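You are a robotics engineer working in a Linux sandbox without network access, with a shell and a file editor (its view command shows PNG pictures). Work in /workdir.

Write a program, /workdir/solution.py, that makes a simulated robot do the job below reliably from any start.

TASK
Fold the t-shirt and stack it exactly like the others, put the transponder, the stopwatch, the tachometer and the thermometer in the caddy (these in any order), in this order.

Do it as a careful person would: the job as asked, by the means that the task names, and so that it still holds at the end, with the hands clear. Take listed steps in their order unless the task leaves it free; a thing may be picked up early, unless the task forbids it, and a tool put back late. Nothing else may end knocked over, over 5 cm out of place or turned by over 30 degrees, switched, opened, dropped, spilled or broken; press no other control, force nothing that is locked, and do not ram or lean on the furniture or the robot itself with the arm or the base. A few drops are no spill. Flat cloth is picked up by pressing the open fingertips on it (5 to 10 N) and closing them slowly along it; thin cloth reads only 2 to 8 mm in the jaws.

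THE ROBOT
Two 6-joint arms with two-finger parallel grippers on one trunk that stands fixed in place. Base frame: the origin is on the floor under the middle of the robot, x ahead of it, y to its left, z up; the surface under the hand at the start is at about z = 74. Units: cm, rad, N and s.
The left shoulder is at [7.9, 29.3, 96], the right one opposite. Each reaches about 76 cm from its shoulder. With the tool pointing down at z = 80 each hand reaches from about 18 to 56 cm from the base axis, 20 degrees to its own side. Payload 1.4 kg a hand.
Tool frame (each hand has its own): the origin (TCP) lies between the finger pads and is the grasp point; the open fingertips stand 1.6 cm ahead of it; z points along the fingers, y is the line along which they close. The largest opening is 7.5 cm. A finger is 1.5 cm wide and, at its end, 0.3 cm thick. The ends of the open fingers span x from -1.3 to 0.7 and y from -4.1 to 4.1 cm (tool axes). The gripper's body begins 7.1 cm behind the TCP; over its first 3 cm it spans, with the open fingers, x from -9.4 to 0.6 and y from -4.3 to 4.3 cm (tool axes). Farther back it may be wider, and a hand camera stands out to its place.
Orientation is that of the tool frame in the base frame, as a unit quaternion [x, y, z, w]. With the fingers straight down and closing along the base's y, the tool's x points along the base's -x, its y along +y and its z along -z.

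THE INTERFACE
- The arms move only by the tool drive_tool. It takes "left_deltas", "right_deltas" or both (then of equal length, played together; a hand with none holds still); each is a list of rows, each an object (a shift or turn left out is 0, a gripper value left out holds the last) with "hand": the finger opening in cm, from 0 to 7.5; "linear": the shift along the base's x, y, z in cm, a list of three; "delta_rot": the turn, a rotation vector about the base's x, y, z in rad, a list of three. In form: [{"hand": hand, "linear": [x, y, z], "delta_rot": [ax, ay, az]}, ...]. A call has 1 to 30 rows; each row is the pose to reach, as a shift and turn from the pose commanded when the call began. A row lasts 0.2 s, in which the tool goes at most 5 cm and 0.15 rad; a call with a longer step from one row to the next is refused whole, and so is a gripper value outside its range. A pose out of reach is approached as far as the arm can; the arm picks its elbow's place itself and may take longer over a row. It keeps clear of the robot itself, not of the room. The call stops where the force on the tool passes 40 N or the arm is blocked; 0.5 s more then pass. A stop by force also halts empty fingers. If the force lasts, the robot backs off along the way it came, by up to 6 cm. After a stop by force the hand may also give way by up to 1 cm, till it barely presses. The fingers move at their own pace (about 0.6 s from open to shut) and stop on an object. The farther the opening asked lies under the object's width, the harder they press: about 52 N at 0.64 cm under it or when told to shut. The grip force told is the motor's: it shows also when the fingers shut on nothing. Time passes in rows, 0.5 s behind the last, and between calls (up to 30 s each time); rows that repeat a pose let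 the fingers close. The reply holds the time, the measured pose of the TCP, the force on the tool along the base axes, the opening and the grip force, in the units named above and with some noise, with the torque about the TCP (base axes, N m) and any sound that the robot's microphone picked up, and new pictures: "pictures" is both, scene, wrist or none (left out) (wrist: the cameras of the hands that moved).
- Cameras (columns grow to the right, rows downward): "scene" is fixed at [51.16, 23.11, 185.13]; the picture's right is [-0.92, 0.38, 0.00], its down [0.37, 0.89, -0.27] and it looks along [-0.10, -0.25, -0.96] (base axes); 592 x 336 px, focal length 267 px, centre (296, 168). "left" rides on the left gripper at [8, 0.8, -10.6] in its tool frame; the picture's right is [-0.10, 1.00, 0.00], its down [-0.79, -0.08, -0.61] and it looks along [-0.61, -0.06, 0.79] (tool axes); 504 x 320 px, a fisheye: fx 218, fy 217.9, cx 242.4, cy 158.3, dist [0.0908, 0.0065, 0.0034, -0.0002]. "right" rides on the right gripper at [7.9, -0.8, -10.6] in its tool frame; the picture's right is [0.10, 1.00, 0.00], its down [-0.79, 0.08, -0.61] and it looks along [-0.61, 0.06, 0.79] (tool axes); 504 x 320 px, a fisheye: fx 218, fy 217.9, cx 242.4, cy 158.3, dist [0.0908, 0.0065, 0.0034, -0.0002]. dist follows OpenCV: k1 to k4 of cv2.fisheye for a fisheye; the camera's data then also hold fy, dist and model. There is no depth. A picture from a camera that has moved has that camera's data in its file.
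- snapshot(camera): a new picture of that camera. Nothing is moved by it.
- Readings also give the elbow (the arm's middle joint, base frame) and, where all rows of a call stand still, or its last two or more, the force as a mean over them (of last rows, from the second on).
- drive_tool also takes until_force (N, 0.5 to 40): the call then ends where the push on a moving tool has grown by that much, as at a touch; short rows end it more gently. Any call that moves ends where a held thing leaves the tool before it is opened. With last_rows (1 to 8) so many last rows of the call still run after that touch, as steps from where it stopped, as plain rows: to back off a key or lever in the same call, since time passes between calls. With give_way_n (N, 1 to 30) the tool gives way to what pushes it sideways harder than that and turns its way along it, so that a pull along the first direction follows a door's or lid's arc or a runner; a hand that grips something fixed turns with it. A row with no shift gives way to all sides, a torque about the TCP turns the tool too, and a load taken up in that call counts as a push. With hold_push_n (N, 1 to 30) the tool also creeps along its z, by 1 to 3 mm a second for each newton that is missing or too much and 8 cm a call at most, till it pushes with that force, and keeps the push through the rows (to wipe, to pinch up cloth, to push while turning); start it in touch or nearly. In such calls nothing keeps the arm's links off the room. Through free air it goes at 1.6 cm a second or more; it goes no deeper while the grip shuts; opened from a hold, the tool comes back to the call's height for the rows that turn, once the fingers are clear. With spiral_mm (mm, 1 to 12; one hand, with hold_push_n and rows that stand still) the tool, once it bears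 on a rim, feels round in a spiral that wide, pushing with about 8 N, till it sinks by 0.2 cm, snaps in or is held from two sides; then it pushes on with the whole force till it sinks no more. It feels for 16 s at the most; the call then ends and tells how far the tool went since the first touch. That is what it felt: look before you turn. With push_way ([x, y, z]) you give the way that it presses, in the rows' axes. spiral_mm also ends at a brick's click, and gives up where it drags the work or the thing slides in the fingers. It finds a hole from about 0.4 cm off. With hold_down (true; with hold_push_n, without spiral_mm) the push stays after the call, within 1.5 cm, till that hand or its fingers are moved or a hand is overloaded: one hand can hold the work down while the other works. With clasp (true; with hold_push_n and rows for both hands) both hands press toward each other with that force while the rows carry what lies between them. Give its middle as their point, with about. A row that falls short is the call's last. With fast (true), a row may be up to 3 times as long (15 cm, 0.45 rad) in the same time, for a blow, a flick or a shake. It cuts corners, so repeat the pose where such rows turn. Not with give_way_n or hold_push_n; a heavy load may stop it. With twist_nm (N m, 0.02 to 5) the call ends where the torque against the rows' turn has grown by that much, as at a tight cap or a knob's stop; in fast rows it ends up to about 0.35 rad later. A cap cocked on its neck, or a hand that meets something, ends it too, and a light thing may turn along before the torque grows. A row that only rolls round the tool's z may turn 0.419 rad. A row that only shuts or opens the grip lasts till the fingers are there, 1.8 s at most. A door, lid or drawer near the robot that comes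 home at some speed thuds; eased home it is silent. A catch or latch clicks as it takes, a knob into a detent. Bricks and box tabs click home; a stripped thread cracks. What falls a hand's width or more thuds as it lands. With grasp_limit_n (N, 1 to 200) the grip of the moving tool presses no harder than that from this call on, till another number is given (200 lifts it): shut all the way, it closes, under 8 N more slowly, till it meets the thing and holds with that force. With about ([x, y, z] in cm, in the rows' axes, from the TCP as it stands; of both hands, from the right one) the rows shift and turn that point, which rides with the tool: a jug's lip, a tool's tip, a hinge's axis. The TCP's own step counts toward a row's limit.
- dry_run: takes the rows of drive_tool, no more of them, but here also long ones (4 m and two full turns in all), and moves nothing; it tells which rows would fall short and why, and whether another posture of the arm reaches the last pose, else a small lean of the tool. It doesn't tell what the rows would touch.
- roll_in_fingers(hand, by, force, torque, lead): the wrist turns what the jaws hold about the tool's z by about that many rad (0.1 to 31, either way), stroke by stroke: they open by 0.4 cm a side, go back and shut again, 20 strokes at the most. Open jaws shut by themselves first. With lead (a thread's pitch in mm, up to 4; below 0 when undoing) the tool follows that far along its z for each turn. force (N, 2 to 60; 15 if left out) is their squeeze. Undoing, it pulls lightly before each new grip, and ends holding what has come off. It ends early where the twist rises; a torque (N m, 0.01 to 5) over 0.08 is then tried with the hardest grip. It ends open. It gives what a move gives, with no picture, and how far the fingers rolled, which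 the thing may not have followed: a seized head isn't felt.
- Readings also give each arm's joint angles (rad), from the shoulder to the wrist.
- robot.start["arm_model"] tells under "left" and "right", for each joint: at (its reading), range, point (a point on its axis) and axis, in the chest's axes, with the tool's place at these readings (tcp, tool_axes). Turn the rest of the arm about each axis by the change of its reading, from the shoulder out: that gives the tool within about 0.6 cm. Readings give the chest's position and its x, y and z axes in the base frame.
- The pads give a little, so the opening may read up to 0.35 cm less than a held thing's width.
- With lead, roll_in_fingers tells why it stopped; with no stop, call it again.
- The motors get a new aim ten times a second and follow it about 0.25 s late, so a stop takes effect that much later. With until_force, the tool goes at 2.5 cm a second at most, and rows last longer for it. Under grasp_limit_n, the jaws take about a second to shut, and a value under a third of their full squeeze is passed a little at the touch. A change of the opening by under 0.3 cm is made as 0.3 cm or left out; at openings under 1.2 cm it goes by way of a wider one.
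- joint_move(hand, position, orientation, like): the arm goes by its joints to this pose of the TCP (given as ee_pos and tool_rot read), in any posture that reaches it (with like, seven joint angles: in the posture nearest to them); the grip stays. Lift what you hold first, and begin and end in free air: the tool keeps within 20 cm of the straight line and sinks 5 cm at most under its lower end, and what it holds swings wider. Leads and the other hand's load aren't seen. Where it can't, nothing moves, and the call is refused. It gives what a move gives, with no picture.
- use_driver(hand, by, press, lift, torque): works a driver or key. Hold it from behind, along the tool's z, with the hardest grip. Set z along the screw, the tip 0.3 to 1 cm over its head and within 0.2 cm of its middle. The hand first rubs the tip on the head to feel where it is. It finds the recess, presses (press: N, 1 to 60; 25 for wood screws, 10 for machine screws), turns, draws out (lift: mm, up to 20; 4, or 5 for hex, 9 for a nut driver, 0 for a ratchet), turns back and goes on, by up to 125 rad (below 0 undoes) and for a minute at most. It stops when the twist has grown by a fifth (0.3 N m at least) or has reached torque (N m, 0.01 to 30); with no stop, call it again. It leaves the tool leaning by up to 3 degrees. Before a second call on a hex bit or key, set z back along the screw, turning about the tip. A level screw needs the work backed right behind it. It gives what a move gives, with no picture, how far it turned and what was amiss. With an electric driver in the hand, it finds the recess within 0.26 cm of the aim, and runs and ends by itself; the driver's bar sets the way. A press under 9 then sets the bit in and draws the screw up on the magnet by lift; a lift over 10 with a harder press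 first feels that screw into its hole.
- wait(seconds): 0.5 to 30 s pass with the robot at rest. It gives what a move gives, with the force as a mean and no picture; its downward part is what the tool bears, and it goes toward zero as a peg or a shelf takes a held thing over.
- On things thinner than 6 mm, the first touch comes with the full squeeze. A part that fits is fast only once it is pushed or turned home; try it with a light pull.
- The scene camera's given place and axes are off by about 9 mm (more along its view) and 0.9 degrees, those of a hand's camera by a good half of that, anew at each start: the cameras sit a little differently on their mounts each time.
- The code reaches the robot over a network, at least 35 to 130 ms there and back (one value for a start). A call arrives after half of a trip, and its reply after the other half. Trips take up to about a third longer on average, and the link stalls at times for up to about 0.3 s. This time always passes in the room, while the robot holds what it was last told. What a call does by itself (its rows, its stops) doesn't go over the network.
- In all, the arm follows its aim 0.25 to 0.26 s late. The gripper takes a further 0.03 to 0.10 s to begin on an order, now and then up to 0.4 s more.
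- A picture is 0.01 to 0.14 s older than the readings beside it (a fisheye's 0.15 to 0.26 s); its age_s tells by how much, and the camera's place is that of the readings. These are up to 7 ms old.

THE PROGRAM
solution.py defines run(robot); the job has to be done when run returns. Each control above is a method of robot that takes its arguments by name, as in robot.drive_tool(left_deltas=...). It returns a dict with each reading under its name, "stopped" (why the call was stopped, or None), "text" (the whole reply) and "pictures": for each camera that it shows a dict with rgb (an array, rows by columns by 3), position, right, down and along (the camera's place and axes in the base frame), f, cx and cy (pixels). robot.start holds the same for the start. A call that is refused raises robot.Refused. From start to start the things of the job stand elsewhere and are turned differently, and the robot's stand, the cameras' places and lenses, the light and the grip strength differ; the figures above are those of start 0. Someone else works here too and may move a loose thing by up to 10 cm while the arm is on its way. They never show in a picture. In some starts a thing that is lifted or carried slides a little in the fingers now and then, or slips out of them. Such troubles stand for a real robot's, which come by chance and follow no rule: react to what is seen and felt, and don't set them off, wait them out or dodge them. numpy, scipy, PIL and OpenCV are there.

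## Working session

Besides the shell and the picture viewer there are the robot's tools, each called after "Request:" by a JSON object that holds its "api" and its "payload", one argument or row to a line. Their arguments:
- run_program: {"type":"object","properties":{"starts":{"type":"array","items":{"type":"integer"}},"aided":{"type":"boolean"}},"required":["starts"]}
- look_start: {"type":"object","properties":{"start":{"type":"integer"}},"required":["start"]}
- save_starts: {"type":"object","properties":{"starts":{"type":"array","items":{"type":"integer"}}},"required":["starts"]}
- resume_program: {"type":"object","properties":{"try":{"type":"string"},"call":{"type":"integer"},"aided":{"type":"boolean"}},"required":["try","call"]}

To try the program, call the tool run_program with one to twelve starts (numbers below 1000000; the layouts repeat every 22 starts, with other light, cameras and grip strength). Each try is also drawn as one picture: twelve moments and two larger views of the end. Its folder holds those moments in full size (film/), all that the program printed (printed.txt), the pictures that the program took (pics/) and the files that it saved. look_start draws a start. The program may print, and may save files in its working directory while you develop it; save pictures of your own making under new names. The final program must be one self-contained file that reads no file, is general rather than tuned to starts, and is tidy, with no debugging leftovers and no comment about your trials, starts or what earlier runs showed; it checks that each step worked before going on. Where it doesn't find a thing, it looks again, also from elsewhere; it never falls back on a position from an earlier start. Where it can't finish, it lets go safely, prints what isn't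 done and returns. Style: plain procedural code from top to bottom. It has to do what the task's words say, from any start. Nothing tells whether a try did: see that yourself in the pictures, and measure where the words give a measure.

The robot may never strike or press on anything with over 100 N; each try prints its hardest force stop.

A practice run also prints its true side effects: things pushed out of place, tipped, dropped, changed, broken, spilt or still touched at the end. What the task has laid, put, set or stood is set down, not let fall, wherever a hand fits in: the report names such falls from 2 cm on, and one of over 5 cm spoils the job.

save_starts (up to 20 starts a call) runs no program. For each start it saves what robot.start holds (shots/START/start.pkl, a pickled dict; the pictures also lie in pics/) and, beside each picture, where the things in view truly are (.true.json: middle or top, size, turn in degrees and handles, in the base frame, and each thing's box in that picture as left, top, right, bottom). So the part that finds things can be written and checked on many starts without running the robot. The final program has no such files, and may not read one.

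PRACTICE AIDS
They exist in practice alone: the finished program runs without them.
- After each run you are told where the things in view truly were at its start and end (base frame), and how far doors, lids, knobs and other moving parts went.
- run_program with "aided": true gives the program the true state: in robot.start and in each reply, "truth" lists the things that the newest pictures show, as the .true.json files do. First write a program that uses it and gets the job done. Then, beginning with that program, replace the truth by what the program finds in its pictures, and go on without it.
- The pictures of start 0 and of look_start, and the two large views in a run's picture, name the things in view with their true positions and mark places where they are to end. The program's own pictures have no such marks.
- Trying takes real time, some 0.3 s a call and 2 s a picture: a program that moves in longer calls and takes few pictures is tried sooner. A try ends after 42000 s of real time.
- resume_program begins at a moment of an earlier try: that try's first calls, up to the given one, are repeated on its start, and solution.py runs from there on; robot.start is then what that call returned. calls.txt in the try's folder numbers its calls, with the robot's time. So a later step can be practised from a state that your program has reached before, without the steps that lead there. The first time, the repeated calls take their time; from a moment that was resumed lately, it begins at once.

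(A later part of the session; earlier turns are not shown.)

```bash
cd /workdir; cat src/a_arm.py src/b_move.py
```

```text
import itertools
import re

import numpy as np
import cv2
from scipy import ndimage, optimize, spatial
from scipy.spatial.transform import Rotation

TABLE = 74.0
SIDES = ("left", "right")
SIGN = {"left": 1.0, "right": -1.0}
OTHER = {"left": "right", "right": "left"}
UP = np.array([0.0, 0.0, 1.0])

# ---------------------------------------------------------------- arm geometry

ARM_BASE = {"left": np.array([6.0, 30.0, 96.0]), "right": np.array([6.0, -30.0, 96.0])}
UPPER_ARM, FOREARM, FOREARM_BEND, WRIST_LINK = 26.4, 25.23, 0.2402, 7.4
TOOL_OFFSET = np.array([4.39, 0.0, 16.64])
JOINT_LOW = np.array([-2.5, -1.53, 0.42, -1.535, -1.53, -2.059])
JOINT_HIGH = np.array([2.5, 2.05, 3.05, 1.535, 1.53, 2.059])
ROLL_LIMIT = 1.96


def unit(v):
    v = np.asarray(v, float)
    return v / max(np.linalg.norm(v), 1e-9)


def turn(vector):
    return cv2.Rodrigues(np.asarray(vector, float))[0]


def arm_chain(side, q):
    """Shoulder, elbow, wrist, wrist centre and TCP, and the tool's axes, for six joint angles."""
    out = np.array([np.cos(q[0]), np.sin(q[0]), 0.0])
    across = np.array([-out[1], out[0], 0.0])
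    shoulder = ARM_BASE[side] + 2.0 * out
    elbow = shoulder + UPPER_ARM * (np.sin(q[1]) * out + np.cos(q[1]) * UP)
    bend = q[1] + q[2] - FOREARM_BEND
    wrist = elbow + FOREARM * (np.sin(bend) * out + np.cos(bend) * UP)
    pitch = q[1] + q[2] + q[3]
    link = np.sin(pitch) * out + np.cos(pitch) * UP
    centre = wrist + WRIST_LINK * link
    z = np.cos(q[4]) * link + np.sin(q[4]) * across
    x, y = np.cos(pitch) * out - np.sin(pitch) * UP, np.cos(q[4]) * across - np.sin(q[4]) * link
    axes = np.array([x, y, z]).T @ turn(q[5] * UP)
    return np.array([shoulder, elbow, wrist, centre, centre + axes @ TOOL_OFFSET]), axes


def joints_for(side, position, axes):
    """Joint angles for a tool pose and their margin to the limits (below 0: out of reach)."""
    centre = position - axes @ TOOL_OFFSET - ARM_BASE[side]
    yaw = np.arctan2(centre[1], centre[0])
    out = np.array([np.cos(yaw), np.sin(yaw), 0.0])
    across = np.array([-out[1], out[0], 0.0])
    z = axes[:, 2]
    pitch = np.arctan2(z @ out, z[2]) % (2 * np.pi)
    r = centre @ out - 2.0 - WRIST_LINK * np.sin(pitch)
    h = centre[2] - WRIST_LINK * np.cos(pitch)
    cosine = (r * r + h * h - UPPER_ARM ** 2 - FOREARM ** 2) / (2 * UPPER_ARM * FOREARM)
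    bend = np.arccos(np.clip(cosine, -1, 0.99))
    lean = np.arctan2(r, h) - np.arctan2(FOREARM * np.sin(bend), UPPER_ARM + FOREARM * np.cos(bend))
    x = np.cos(pitch) * out - np.sin(pitch) * UP
    roll = np.arctan2(-axes[:, 1] @ x, axes[:, 0] @ x)
    q = np.array([yaw, lean, bend + FOREARM_BEND - 7 * max(cosine - 0.99, 0), pitch - lean - bend - FOREARM_BEND,
                  np.arcsin(np.clip(z @ across, -1, 1)), roll])
    return q, min((q - JOINT_LOW).min(), (JOINT_HIGH - q).min())


def tool_axes(yaw=0.0, tilt=0.0, heading=None):
    """Fingers down, turned by yaw about the vertical, then leaned by tilt toward heading."""
    heading = yaw if heading is None else heading
    lean = turn(tilt * np.array([np.sin(heading), -np.cos(heading), 0.0]))
    return lean @ turn(yaw * UP) @ np.diag([-1.0, 1.0, -1.0])


def bearing(side, point):
    return np.arctan2(point[1] - ARM_BASE[side][1], point[0] - ARM_BASE[side][0])


def wrapped(angle):
    return (angle + np.pi) % (2 * np.pi) - np.pi


def level(angle):
    return np.array([np.cos(angle), np.sin(angle), 0.0])


def angle_of(vector):
    return np.arctan2(vector[1], vector[0])


def leaned(side, position, axes, lean):
    """The tool's axes leaned away from the shoulder and rolled into the wrist's range, and their margin."""
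    axes = turn(lean * level(bearing(side, position) - np.pi / 2)) @ axes
    q, margin = joints_for(side, position, axes)
    for _ in range(3):
        if abs(q[5]) > ROLL_LIMIT + 0.02:
            axes = axes @ turn((np.sign(q[5]) * ROLL_LIMIT - q[5]) * UP)
            q, margin = joints_for(side, position, axes)
    return axes, margin


def within_reach(side, position, axes, margin=0.04, most=2.2):
    """The pose, with the fingers leaned only as far as the arm's reach demands."""
    position = np.asarray(position, float)
    for lean in sorted(0.12 * np.arange(-6, most / 0.12), key=abs):
        if leaned(side, position, axes, lean)[1] >= margin:
            for step in np.sign(lean) * np.array([0.06, 0.03, 0.015]) if lean else ():
                if leaned(side, position, axes, lean - step)[1] >= margin:
                    lean -= step
            return position, leaned(side, position, axes, lean)[0]
    return position, axes


def pose_at(side, position, yaw=None, tilt=0.0):
    heading = bearing(side, position)
    return within_reach(side, position, tool_axes(heading if yaw is None else yaw, tilt, heading))


# Balls that cover an arm: link (upper arm, forearm, wrist, hand), place across and along the link, and radius.
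BALLS = np.array([(0, 0, 26.6 * t, 5.5) for t in np.linspace(0, 1, 7)]
                 + [(1, 3.3 - 2 * t, 6.8 + 18.6 * t, 4.2) for t in np.linspace(0, 1, 5)]
                 + [(2, 0, 6.3, 4.2), (2, 6.3, 6.6, 3.5), (3, -0.6, -0.2, 1.6), (3, -2, -5.5, 3.9), (3, -5, -8, 4.6),
                    (3, -4, -13, 3.2), (3, 2.7, -12.9, 1.1), (3, 7.9, -12, 1.9)])
LINKS, RADII = BALLS[:, 0].astype(int), BALLS[:, 3]


def arm_balls(side, pose):
    """Centres of the balls that cover the arm and its hand in this pose."""
    q = joints_for(side, *pose)[0]
    chain = arm_chain(side, q)[0]
    along = np.diff(chain[:4], axis=0) / [[UPPER_ARM], [FOREARM], [WRIST_LINK]]
    across = along @ turn(np.pi / 2 * level(q[0] + np.pi / 2))
    return (np.vstack([chain[:3], pose[0]])[LINKS] + BALLS[:, 1:2] * np.vstack([across, pose[1][:, 0]])[LINKS]
            + BALLS[:, 2:3] * np.vstack([along, pose[1][:, 2]])[LINKS])


def arm_gaps(balls):
    """The distances between the balls of one arm and those of the other, less the doubt about forearms and wrists."""
    radii = RADII + np.array([0, 0.9, 0.4, 0])[LINKS]
    return (spatial.distance.cdist(balls["left"], balls["right"]) - radii[:, None] - radii).ravel()


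def box_gaps(boxes, points):
    """Distances of points from upright boxes (x, y, angle, half length, half width, top); below 0 inside."""
    boxes, points = np.array(list(boxes)), np.asarray(points)[:, :, None]
    local = (points[:, 0] - boxes[:, 0] + 1j * (points[:, 1] - boxes[:, 1])) * np.exp(-1j * boxes[:, 2])
    beyond = np.array([np.abs(local.real) - boxes[:, 3], np.abs(local.imag) - boxes[:, 4], points[:, 2] - boxes[:, 5]])
    return (np.linalg.norm(np.maximum(beyond, 0), axis=0) + np.minimum(beyond.max(0), 0)).min(1)


def room_gaps(boxes, balls):
    """The distances of an arm's balls from the boxes, of the hand from the table, and of its camera from the shoulder."""
    return np.hstack([(box_gaps(boxes, balls) - RADII)[6:], (balls[:, 2] - RADII - TABLE)[-4:],
                      np.linalg.norm(balls[-1] - balls[0]) - 7.5])



# ---------------------------------------------------------------- moving

FINGERTIP = np.array([0.2, 0.0, 1.6])
FULL_REACH, ARM_CLEARANCE, ROOM_CLEARANCE = 77.0, 3.6, 1.5
JOINT_STIFFNESS = np.repeat([8000.0, 1000.0], 3)
EASY_ELBOW = 0.85
TOUCH_LEVEL = TABLE + 0.3


def measured(rig, side):
    reply = rig["reply"]
    return np.array(reply[side + "_ee_pos"], float), Rotation.from_quat(reply[side + "_tool_rot"]).as_matrix()


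def tool_at(side, q):
    chain, axes = arm_chain(side, q)
    return chain[-1], axes


def true_tool(side, q, fix):
    """The tool's pose at these readings, with the calibrated errors of the joints and of the arm's place allowed for."""
    position, axes = tool_at(side, q + fix[:6])
    return position + fix[12:], axes


def true_tip(rig, side):
    return fingertip(true_tool(side, joints_for(side, *measured(rig, side))[0], rig["fixes"][side]))


def aimed(rig, side, pose, force=0.0):
    """What to command so that the soft arm truly takes this pose and bears down there with that force."""
    tip = fingertip(pose) - rig["fixes"][side][12:]
    q = joints_for(side, *tip_pose(tip, within_reach(side, *tip_pose(tip, pose[1]))[1]))[0]
    heights = np.array([fingertip(tool_at(side, q + step))[2] for step in 0.01 * np.eye(7, 6)])
    give = force * (heights[:6] - heights[6]) / 0.01 / JOINT_STIFFNESS
    return tool_at(side, np.clip(q - rig["fixes"][side][:6] - give, JOINT_LOW + 0.02, JOINT_HIGH - 0.02))


def opening(rig, side):
    return rig["reply"][side + "_finger_gap"]


def turn_between(a, b):
    return Rotation.from_matrix(b @ a.T).as_rotvec()


def leg(start, goals, step):
    """Poses that take the hands together along straight lines, at most step cm at a time."""
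    ends = {s: (joints_for(s, *start[s])[0], joints_for(s, *goals[s])[0]) for s in goals}
    track = [goals]
    for _ in range(4):
        worst = max(max(np.linalg.norm(b[s][0] - a[s][0]) / step, np.linalg.norm(turn_between(a[s][1], b[s][1])) / 0.145)
                    for a, b in zip([start] + track, track) for s in goals)
        if worst <= 1 or len(track) > 40:
            break
        count = min(int(np.ceil(len(track) * worst)), 2 * len(track) + 30)
        track = [{s: within_reach(s, (1 - t) * start[s][0] + t * goals[s][0], arm_chain(s, a + t * (b - a))[1], 0.02, 0.7)
                  for s, (a, b) in ends.items()} for t in np.arange(1, count) / count] + [goals]
    return track


def rows_to(rig, start, poses, caution, split=True):
    """The rows of one short step, with the hands leaned aside where they would meet the robot or a joint would end."""
    balls = {s: arm_balls(s, pose) for s, pose in {**rig["aim"], **poses}.items()}
    if arm_gaps(balls).min() < ARM_CLEARANCE + caution - 1 or any(
            joints_for(s, *poses[s])[1] < 0.01 + 0.03 * caution
            or np.linalg.norm(turn_between(start[s][1], poses[s][1])) > 0.5
            or room_gaps([rig["boxes"]["plate"]], balls[s]).min() < 0.5 + caution
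            or room_gaps([rig["boxes"]["bound"]], balls[s]).min() < -0.5 for s in poses):
        wishes = {s: (fingertip(poses[s]), poses[s][1]) for s in poses}
        poses = arranged(rig, wishes, start, even=3, caution=caution, leeway=0.3)[0]
    moves = {s: (poses[s][0] - start[s][0], turn_between(start[s][1], poses[s][1])) for s in poses}
    pace = np.clip(min((box_gaps([rig["boxes"]["bound"]], balls[s]) - RADII).min() for s in poses) / 5, 0.3, 1)
    count = int(max(max(np.linalg.norm(shift) / 4.95, np.linalg.norm(spin) / 0.148)
                    for shift, spin in moves.values()) / pace) + 1
    rows = [start]
    for t in np.arange(1, count + 1) / count:
        row = {s: (start[s][0] + t * shift, turn(t * spin) @ start[s][1]) for s, (shift, spin) in moves.items()}
        rows += rows_to(rig, rows[-1], row, caution, False) if split and count > 1 else [row]
    return rows[1:]


def safe_rows(rig, steps, caution):
    """The rows, as poses and finger openings, that lead from the commanded poses through these steps."""
    rows, last = [(rig["aim"], {})], None
    for poses, hands in steps:
        rows += [(row, hands) for row in ([rows[-1][0]] if poses is last else rows_to(rig, rows[-1][0], poses, caution))]
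        last = poses
    return rows[1:]


def as_deltas(rig, rows):
    return {s + "_deltas": [dict({"hand": float(hands[s])} if s in hands else {},
                                 linear=(poses[s][0] - rig["aim"][s][0]).tolist(),
                                 delta_rot=turn_between(rig["aim"][s][1], poses[s][1]).tolist())
                            for poses, hands in rows] for s in rows[0][0]}


def stage(poses=None, hands=None, step=4.8, hold=0):
    """One part of a motion: poses to go to, finger openings, cm a row, and rows of rest behind it."""
    return poses or {}, hands or {}, step, hold


def drive(rig, *stages, **options):
    """Plays the stages one after the other, going on where the arm merely lags. False if it met or lost something."""
    now = {s: rig["aim"][s] for s in SIDES if any(s in part[0] or s in part[1] for part in stages)}
    steps, caution = [], 0
    for poses, hands, step, hold in stages:
        for goals in leg(now, poses, step) if poses else []:
            now = {**now, **goals}
            steps.append((now, hands))
        steps += [(now, hands)] * (hold + (not poses))
    rows, hitches = safe_rows(rig, steps, caution), 0
    while rows:
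        deltas = as_deltas(rig, rows[:30])
        try:
            if caution < 3 and "fall short" in rig["robot"].dry_run(**deltas)["text"]:
                caution += 1.5
                rows = safe_rows(rig, rows, caution)
                continue
            rig["reply"] = reply = rig["robot"].drive_tool(**deltas, **options)
        except rig["robot"].Refused:
            note("REFUSED !!", traceback.format_exc()[-300:])
            return False
        if not reply["stopped"] and "out of reach" not in reply["text"]:
            rig["aim"].update(rows[:30][-1][0])
            rows = rows[30:]
            continue
        rig["aim"].update({s: measured(rig, s) for s in now})
        rig["aim unsure"], hitches = True, hitches + 1
        last = re.search(r"row (\d+)", reply["text"])
        if not last or hitches > 3 or re.search("on something|force on the tool|left the tool", reply["text"]):
            return False
        rows = safe_rows(rig, rows[int(last[1]) - bool(reply["stopped"]):], caution + 0.7 * hitches)
    return True


def shifted(rig, sides, shift):
    """The commanded poses of these hands, shifted."""
    return {s: within_reach(s, rig["aim"][s][0] + shift, rig["aim"][s][1]) for s in sides}



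def tip_pose(point, axes):
    """The pose that puts the fingertips on this point."""
    return np.asarray(point, float) - axes @ FINGERTIP, axes


def fingertip(pose):
    return pose[0] + pose[1] @ FINGERTIP


def failed_before(rig, pose):
    """How much the grips that have failed at this place count against it, and twice as much against this very pose."""
    return sum(0.7 + 0.7 * (np.linalg.norm(turn_between(axes, pose[1])) < 0.3)
               for position, axes in rig["failed grips"] if np.linalg.norm(position - pose[0]) < 2.5)


def yaw_of(axes):
    return angle_of(axes[:, 1]) - np.pi / 2


def arranged(rig, wishes, seeds=None, even=0.0, square=1.0, caution=0.0, leeway=np.inf):
    """Poses with the fingertips on the wished points, turned as near to the wished axes as reach and room allow.

    even keeps both fingertips at one height, square keeps the way they close, and leeway limits the turn away from the
    seeds. Also gives what the compromise costs."""
    planning = leeway > 1
    if planning:
        seeds = {s: within_reach(s, *tip_pose(wishes[s][0], (seeds or wishes)[s][1])) for s in wishes}
    balls, margin = {s: arm_balls(s, rig["aim"][s]) for s in SIDES}, 0.12 + 0.02 * caution

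    def poses_at(x):
        return {s: tip_pose(wishes[s][0], turn(spin) @ seeds[s][1]) for s, spin in zip(wishes, x.reshape(-1, 3))}

    def strain(x):
        parts = [0.15 * x]
        for s, pose in poses_at(x).items():
            balls[s], off = arm_balls(s, pose), pose[1] - wishes[s][1]
            q = joints_for(s, pose[0] - planning * rig["fixes"][s][12:], pose[1])[0]
            parts += [square * off[:, 1], off[:, 2], 15 * (q - np.clip(q, JOINT_LOW + margin, JOINT_HIGH - margin)),
                      [even * off[2, 1], 2 * planning * max(EASY_ELBOW - q[2], 0)],
                      1.5 * np.maximum(ROOM_CLEARANCE + caution - room_gaps(rig["boxes"].values(), balls[s]), 0)]
        return np.concatenate(parts + [1.5 * np.maximum(ARM_CLEARANCE + caution - arm_gaps(balls), 0)])

    best = optimize.least_squares(strain, np.full(3 * len(wishes), 0.05), bounds=(-leeway, leeway), ftol=0.003,
                                  max_nfev=25)
    return poses_at(best.x), best.cost


def way_through(rig, path, steps):
    """Stages that take the fingertips through wished points and axes, at so many cm a row."""
    poses, stages = rig["aim"], []
    for wishes, step in zip(path, np.broadcast_to(steps, len(path))):
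        beyond = {s: max(np.linalg.norm(wishes[s][0] - ARM_BASE[s]) - FULL_REACH, 0) for s in wishes}
        poses = arranged(rig, {s: (point - beyond[s] * unit(point - ARM_BASE[s]), axes)
                               for s, (point, axes) in wishes.items()}, poses)[0]
        stages.append(stage({s: aimed(rig, s, pose) for s, pose in poses.items()}, step=step))
    return stages


def glide(rig, path, steps=4.0):
    return drive(rig, *way_through(rig, path, steps))


def free_way(rig, goals, hands=None, hold=0):
    """Stages that take empty hands to these poses: together if they keep clear so, else one after the other."""
    def clearance(order):
        now, gaps = dict(rig["aim"]), [ARM_CLEARANCE - 0.7]
        for part in order:
            for row in leg(now, part, 4.8):
                now = {**now, **row}
                gaps.append(arm_gaps({s: arm_balls(s, now[s]) for s in SIDES}).min())
        return min(gaps)

    order = [goals]
    if len(goals) > 1 and clearance(order) < ARM_CLEARANCE - 0.7:
        order = max([order] + [[{s: goals[s]}, {OTHER[s]: goals[OTHER[s]]}] for s in SIDES], key=clearance)
    return [stage(part, hands) for part in order[:-1]] + [stage(order[-1], hands, hold=hold)]



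def part_hands(rig):
    """Moves the hands straight up and apart, one after the other."""
    balls = {s: arm_balls(s, measured(rig, s)) for s in SIDES}
    left, right = divmod(arm_gaps(balls).argmin(), len(BALLS))
    for s in SIDES:
        way = SIGN[s] * unit(balls["left"][left] - balls["right"][right]) + UP
        rig["reply"] = rig["robot"].drive_tool(**{s + "_deltas": [{"linear": (k * way).tolist()} for k in (1, 2, 3, 4)]})
        rig["aim"][s], rig["aim unsure"] = measured(rig, s), True


def withdraw(rig, goals, hands=None):
    """Takes the empty hands up and to poses in free air; after a stop, their readings there tell what is commanded."""
    for _ in range(3):
        low = [s for s in goals if measured(rig, s)[0][2] < TABLE + 9]
        if low:
            drive(rig, stage(shifted(rig, low, 9 * UP), step=2.5))
        if drive(rig, *free_way(rig, goals, hands)):
            if rig.pop("aim unsure", False):
                rig["aim"] = {s: measured(rig, s) for s in SIDES}
            return
        part_hands(rig)
```

```bash
cd /workdir; cat src/c_cam.py src/d_cal.py src/e_shape.py
```

```text
# ---------------------------------------------------------------- cameras


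def camera_axes(picture):
    return np.column_stack([picture["right"], picture["down"], picture["along"]])


def fisheye_radius(picture, angle):
    k, s = picture["dist"], angle * angle
    return angle * (1 + s * (k[0] + s * (k[1] + s * (k[2] + s * k[3]))))


def project(picture, points):
    """Pixels (column, row) of points of the base frame."""
    p = (np.asarray(points, float) - picture["position"]) @ camera_axes(picture)
    if "dist" in picture:
        r = np.maximum(np.hypot(p[..., 0], p[..., 1]), 1e-9)
        scale = fisheye_radius(picture, np.arctan2(r, p[..., 2])) / r
    else:
        scale = 1 / np.maximum(p[..., 2], 1e-6)
    focal = np.array([picture["f"], picture.get("fy", picture["f"])])
    return p[..., :2] * scale[..., None] * focal + [picture["cx"], picture["cy"]]


def rays(picture, pixels):
    """Unit directions in the base frame of pixels (column, row)."""
    focal = np.array([picture["f"], picture.get("fy", picture["f"])])
    p = (np.asarray(pixels, float) - [picture["cx"], picture["cy"]]) / focal
    r = np.maximum(np.linalg.norm(p, axis=-1, keepdims=True), 1e-9)
    if "dist" in picture:
        angles = np.linspace(0, 1.7, 400)
        angle = np.interp(r, fisheye_radius(picture, angles), angles)
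    else:
        angle = np.arctan(r)
    return np.concatenate([p / r * np.sin(angle), np.cos(angle)], -1) @ camera_axes(picture).T


def on_level(picture, pixels, z):
    """Where the rays of these pixels meet the level z."""
    d = rays(picture, pixels)
    return picture["position"] + d * ((z - picture["position"][2]) / np.minimum(d[..., 2:], -1e-3))


def sample(image, pixels):
    pixels = np.asarray(pixels, np.float32)
    return cv2.remap(image, pixels[..., 0], pixels[..., 1], cv2.INTER_LINEAR)


def moved_camera(picture, fix):
    """The picture with its camera shifted by fix[:3] and turned by fix[3:]."""
    axes = turn(fix[3:]) @ camera_axes(picture)
    return dict(picture, position=picture["position"] + fix[:3],
                right=axes[:, 0], down=axes[:, 1], along=axes[:, 2])


# ---------------------------------------------------------------- colours

# name: hue, hue tolerance (OpenCV units), least saturation
COLOURS = {"transponder": (177, 6, 110), "stopwatch": (25, 6, 110), "tachometer": (111, 9, 120),
           "thermometer": (74, 20, 60), "cloth": (10.5, 6.5, 125), "basket": (103, 10, 60)}
INSTRUMENTS = ("transponder", "stopwatch", "tachometer", "thermometer")


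def balanced(picture):
    """The picture's colours scaled so that its large grey surfaces are a neutral 160."""
    rgb = picture["rgb"].astype(np.float32)
    some = rgb[::4, ::4].reshape(-1, 3)
    grey = some[some.min(1) > 0.6 * some.max(1)]
    grey = grey[grey.sum(1) >= np.median(grey.sum(1))]
    return rgb * np.float32(160 / np.maximum(np.median(grey, 0), 1))


def colour_mask(rgb, name):
    hue, tolerance, saturation = COLOURS[name]
    hsv = cv2.cvtColor(rgb, cv2.COLOR_RGB2HSV)
    return ((np.abs((hsv[..., 0] / 2 - hue + 90) % 180 - 90) <= tolerance)
            & (hsv[..., 1] * 255 > saturation) & (hsv[..., 1] * hsv[..., 2] > 20))


def disc(radius):
    size = 2 * int(round(radius)) + 1
    return cv2.getStructuringElement(cv2.MORPH_ELLIPSE, (size, size))


def morph(mask, operation, radius):
    return cv2.morphologyEx(mask.astype(np.uint8), operation, disc(radius)) > 0


def patches(mask, least=1):
    """The connected parts of a mask, largest first."""
    count, labels, stats, _ = cv2.connectedComponentsWithStats(mask.astype(np.uint8))
    order = sorted(range(1, count), key=lambda i: -stats[i, cv2.CC_STAT_AREA])
    return [labels == i for i in order[:12] if stats[i, cv2.CC_STAT_AREA] >= least]


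def pixels_of(mask):
    return np.argwhere(mask)[:, ::-1].astype(np.float32)


def hull_centre(points):
    moments = cv2.moments(cv2.convexHull(np.asarray(points, np.float32)))
    if moments["m00"] < 1e-6:
        return np.mean(points, 0)
    return np.array([moments["m10"], moments["m01"]]) / moments["m00"]

# ---------------------------------------------------------------- finding things and calibrating the cameras

MARK_HEIGHT = {"transponder": 0.9, "stopwatch": 0.9, "tachometer": 1.0, "thermometer": 0.9, "print": 4.0}
MARK_AREA = {"transponder": (5, 30), "stopwatch": (9, 45), "tachometer": (9, 50), "thermometer": (7, 45),
             "print": (35, 110)}
SHUT_TIP = np.array([0.6, 0.0, 1.6])


def on_table(point):
    return 14 < point[0] < 86 and -58 < point[1] < 70


def find_mark(picture, name, near=None, reach=14.0):
    """The outline, in the base frame, of an instrument or of the pile's print if it shows whole, else None."""
    rgb = balanced(picture)
    if name == "print":
        cloth = colour_mask(rgb, "cloth")
        mask = ndimage.binary_fill_holes(cloth) & ~cloth & (rgb.min(2) > 70)
    else:
        mask = morph(colour_mask(rgb, name), cv2.MORPH_CLOSE, max(150 / (picture["position"][2] - TABLE), 2))
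    hidden = np.zeros(mask.shape, bool)
    if "dist" in picture:
        dark = patches(morph(cv2.blur(rgb, (3, 3)).max(2) < 62, cv2.MORPH_OPEN, 2), 500)
        hidden = morph(sum((patch for patch in dark if patch[-40:].any()), hidden), cv2.MORPH_DILATE, 4)
        hidden[:118] = False
    hidden[:2] = hidden[-2:] = hidden[:, :2] = hidden[:, -2:] = True
    background = np.any([np.ptp(rgb, axis=2) < 10 + 0.2 * rgb.max(2)]
                        + [colour_mask(rgb, other) for other in INSTRUMENTS if other != name], axis=0)
    for patch in patches(mask, 15):
        outline = on_level(picture, pixels_of(patch), TABLE + MARK_HEIGHT[name])[:, :2].astype(np.float32)
        centre, area = hull_centre(outline), cv2.contourArea(cv2.convexHull(outline))
        around = morph(patch, cv2.MORPH_DILATE, 5) & ~morph(patch, cv2.MORPH_DILATE, 3)
        alone = name == "print" or background[around].mean() > 0.7
        if (MARK_AREA[name][0] < area < MARK_AREA[name][1] and on_table(centre) and alone and not hidden[patch].any()
                and (near is None or np.linalg.norm(centre - near[:2]) < reach)):
            return cv2.convexHull(outline)[:, 0]
    return None


def mark_place(name, outline):
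    return np.append(hull_centre(outline), TABLE + MARK_HEIGHT[name])


def shut_tip_pixel(picture):
    """Where the shut fingers end in their own camera's picture."""
    window = cv2.GaussianBlur(balanced(picture).max(2), (0, 0), 1)[105:185, 215:270]
    fingers = patches(window < 0.5 * np.median(window[-8:, 15:40]) + 55)
    pixels = pixels_of(fingers[0]) if fingers else np.array([[27.0, 27.0]])
    return pixels[pixels[:, 1] < pixels[:, 1].min() + 2].mean(0) + [215, 105]


def corrected(picture, fix):
    """The picture with its camera where the calibration puts it."""
    if "side" not in picture:
        return moved_camera(picture, fix)
    (read, read_axes), (position, axes) = picture["tool"], true_tool(picture["side"], picture["joints"], fix)
    camera = axes @ turn(fix[9:12]) @ read_axes.T @ camera_axes(picture)
    return dict(picture, position=position + axes @ ((picture["position"] - read) @ read_axes + fix[6:9]),
                right=camera[:, 0], down=camera[:, 1], along=camera[:, 2])


def calibrate(pictures, marks):
    """Errors of the scene camera's place and of each arm's joints and camera that make all pictures agree."""
    names, sightings = list(marks), []
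    for picture in pictures:
        seen = {name: find_mark(picture, name, marks[name]) for name in names}
        seen = {names.index(name): mark_place(name, outline) for name, outline in seen.items() if outline is not None}
        if seen:
            sightings.append((picture, list(seen), project(picture, list(seen.values()))))
    own = {s: [picture for picture in pictures if picture.get("side") == s] for s in SIDES}
    tips = {s: np.median([shut_tip_pixel(picture) for picture in own[s]], 0) for s in SIDES}
    places = np.array([marks[name] for name in names])

    def split(x):
        return {"scene": x[:6], "left": x[6:21], "right": x[21:36]}

    def misfit(x, tolerance):
        fixes, points = split(x), places + np.pad(x[36:].reshape(-1, 2), ((0, 0), (0, 1)))
        parts = [x[:3] / 0.7, x[3:6] / 0.01]
        for picture, which, pixels in sightings:
            error = project(corrected(picture, fixes[picture.get("side", "scene")]), points[which]) - pixels
            parts.append(tolerance * np.arcsinh(error.ravel() / (1.5 if "side" in picture else 0.5) / tolerance))
        for s in SIDES:
            position, axes = true_tool(s, own[s][0]["joints"], fixes[s])
            parts += [(project(corrected(own[s][0], fixes[s]), position + axes @ SHUT_TIP) - tips[s]) / 1.5,
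                      fixes[s] / np.repeat([0.03, 0.05, 0.3, 0.006, 2], 3)]
            parts += [(true_tool(s, picture["joints"], fixes[s])[0] - picture["tool"][0]) / 0.4 for picture in own[s]]
        return np.concatenate(parts)

    x = np.zeros(36 + 2 * len(names))
    for tolerance in (5, 1):
        x = optimize.least_squares(misfit, x, args=(tolerance,), x_scale="jac", max_nfev=20).x
    return split(x)


def settle(rig, side):
    """Waits till the soft arm has stopped swinging."""
    for _ in range(6):
        position, axes = measured(rig, side)
        rig["reply"] = rig["robot"].wait(seconds=0.5)
        now = measured(rig, side)
        if np.linalg.norm(now[0] - position) < 0.1 and np.linalg.norm(turn_between(axes, now[1])) < 0.006:
            return


def raw_picture(rig, camera):
    if camera == "scene":
        return rig["robot"].snapshot(camera=camera)["pictures"][camera]
    settle(rig, camera)
    picture, tool = rig["robot"].snapshot(camera=camera)["pictures"][camera], measured(rig, camera)
    return dict(picture, side=camera, tool=tool, joints=joints_for(camera, *tool)[0])


def take_picture(rig, camera):
    return corrected(raw_picture(rig, camera), rig["fixes"][camera])


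# ---------------------------------------------------------------- the shirt's shape

CELL = 0.25
COMPLEX = np.array([1, 1j])
NECK_SEEN = 0.16
PLAN = np.stack(np.meshgrid(np.arange(12, 88, CELL), np.arange(-62, 62, CELL)), -1)
# The flat shirt: across from its middle line, and up from its hem.
HEM_CORNER, ARMPIT, CUFF_BOTTOM, CUFF_TOP = np.array([[15.9, 0], [17.5, 28], [21.3, 27.7], [26.4, 36]])
SHOULDER, NECK_SIDE, NECK, PRINT_MIDDLE = np.array([[15.5, 42.7], [5.6, 47], [0, 45.7], [0, 29]])
HALF_SHIRT = np.array([HEM_CORNER, ARMPIT, CUFF_BOTTOM, CUFF_TOP, SHOULDER, NECK_SIDE, [2.4, 45.9]])
SHIRT = np.vstack([[0, 0], HALF_SHIRT, NECK, HALF_SHIRT[::-1] * [-1, 1]])
HALF_DOUBLED = np.array([HEM_CORNER, ARMPIT, [22, 29.5], [23, 38], [18, 38], [14, 35]])
DOUBLED = [np.minimum(SHIRT, [np.inf, 33]), np.vstack([HALF_DOUBLED, HALF_DOUBLED[::-1] * [-1, 1]])]


def plan_view(picture, z):
    """The picture's colours on the cells of the plan, taken to lie at the height z."""
    return sample(balanced(picture), project(picture, np.dstack([PLAN, np.full(PLAN.shape[:2], z)])))


def cells(points):
    return np.clip(np.round((np.asarray(points)[..., :2] - PLAN[0, 0]) / CELL).astype(np.int32),
                   0, np.array(PLAN.shape[1::-1], np.int32) - 1)


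def value_at(image, points):
    index = cells(points)
    return image[index[..., 1], index[..., 0]]


def covered(polygon):
    return cv2.fillPoly(np.zeros(PLAN.shape[:2], np.uint8), [cells(polygon)], 1) > 0


def area_of(mask):
    return mask.sum() * CELL ** 2


def rim(polygon, spacing=0.5):
    """Evenly spaced points round a counterclockwise polygon, and their outward normals."""
    closed = np.vstack([polygon, polygon[:1]])
    run = np.append(0, np.cumsum(np.linalg.norm(np.diff(closed, axis=0), axis=1)))
    points = np.column_stack([np.interp(np.arange(0, run[-1], spacing), run, closed[:, i]) for i in (0, 1)])
    along = ndimage.gaussian_filter1d(points, 0.6 / spacing, axis=0, order=1, mode="wrap")
    return points, along[:, ::-1] * [1, -1] / np.maximum(np.linalg.norm(along, axis=1, keepdims=True), 1e-9)


SHIRT_RIM = rim(SHIRT)


def outline_of(mask):
    """The outer edge of a mask of the plan, counterclockwise."""
    contour = max(cv2.findContours(mask.astype(np.uint8), cv2.RETR_EXTERNAL, cv2.CHAIN_APPROX_NONE)[0], key=len)
    return ndimage.gaussian_filter1d(PLAN[0, 0] + CELL * contour[::-1, 0], 1.0, axis=0, mode="wrap")


def placed(frame, points):
    """Points given in a frame (x, y, angle), in the base frame."""
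    return np.asarray(points, float) @ turn(frame[2] * UP)[:2, :2].T + frame[:2]


def seen_from(frame, points):
    return (np.asarray(points, float)[..., :2] - frame[:2]) @ turn(frame[2] * UP)[:2, :2]


def refined(model, edge, frame, widths):
    """The frame moved till the model's rim lies on the edge, and how well each point of the rim agrees."""
    frame, tree = np.array(frame, float), spatial.cKDTree(np.hstack([edge[0], 2 * edge[1]]))
    for width in widths:
        points, normals = placed(frame, model[0]), placed(frame * [0, 0, 1], model[1])
        distance, nearest = tree.query(np.hstack([points, 2 * normals]))
        weight, arm = np.exp(-0.5 * (distance / width) ** 2), points - frame[:2]
        slope = np.column_stack([normals, arm[:, 0] * normals[:, 1] - arm[:, 1] * normals[:, 0]])
        frame += np.linalg.solve((slope.T * weight) @ slope + np.diag([0.1, 0.1, 10]),
                                 (slope.T * weight) @ ((edge[0][nearest] - points) * normals).sum(1))
    return frame, weight


def fit_stretch(mask, centre, radius, frame=None):
    """Finds the shirt's rim round centre on the cloth's edge, about where the frame has it.

    Gives the frame of the shirt as that stretch shows it, and how badly it fits."""
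    (points, normals), part = rim(outline_of(mask)), np.linalg.norm(SHIRT_RIM[0] - centre, axis=1) < radius
    index = (np.arange(len(points))[:, None] + np.flatnonzero(part)) % len(points)
    turns = (normals @ COMPLEX)[index] / (SHIRT_RIM[1][part] @ COMPLEX)
    angles, middles, middle = np.angle(turns.mean(1)), points[index].mean(1), SHIRT_RIM[0][part].mean(0)
    misfits = wrapped(np.angle(turns) - angles[:, None]).std(1)
    if frame is not None:
        misfits += (0.015 * np.maximum(np.linalg.norm(middles - placed(frame, middle), axis=1) - 4, 0)
                    + 0.3 * np.maximum(np.abs(wrapped(angles - frame[2])) - 0.3, 0))
    best = misfits.argmin()
    return np.append(middles[best] - placed([0, 0, angles[best]], middle), angles[best]), misfits[best]


def likely_frames(model, edge, angles):
    """The frames, at these angles, that put most of the model's rim on parts of the edge that run the same way."""
    guesses = []
    for angle in angles:
        points, normals = (placed([0, 0, angle], part[::3]) for part in model)
        i, j = np.nonzero(normals @ edge[1].T > 0.94)
        origins = np.clip(np.round((edge[0][j] - points[i]) / 1.5).astype(int) + 90, 0, 199)
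        votes = cv2.blur(np.bincount(origins @ [200, 1], minlength=40000).reshape(200, 200).astype(np.float32), (3, 3))
        for _ in range(2):
            x, y = np.unravel_index(votes.argmax(), votes.shape)
            guesses.append((votes[x, y], 1.5 * (x - 90), 1.5 * (y - 90), angle))
            votes[max(x - 4, 0):x + 5, max(y - 4, 0):y + 5] = 0
    return [guess[1:] for guess in sorted(guesses)[-30:]]


def match_shirt(mask, angle):
    """The frame in which the shirt, flat or with its shoulders doubled over, best explains the cloth's edge; and how well.

    angle tells how it was laid, or is None."""
    edge, (neck, misfit), fits = rim(outline_of(mask)), fit_stretch(mask, NECK, 12), []
    angle = neck[2] if misfit < NECK_SEEN else angle
    angles = np.arange(0, 2 * np.pi, 0.1) if angle is None else angle + np.arange(-0.4, 0.45, 0.1)
    for shape in [SHIRT] if misfit < NECK_SEEN else [SHIRT] + DOUBLED:
        model = rim(shape)
        for guess in likely_frames(model, edge, angles):
            frame, weight = refined(model, edge, guess, (3, 2, 1.5, 1.2, 1.2))
            inside = covered(placed(frame, shape))
            fits.append((frame, weight @ (1 + 0.6 * (model[0][:, 1] > ARMPIT[1] - 4)) / len(edge[0])
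                         - area_of(mask & ~inside) / 600 - area_of(inside & ~mask) / 4000))
    return max(fits, key=lambda fit: fit[1])
```

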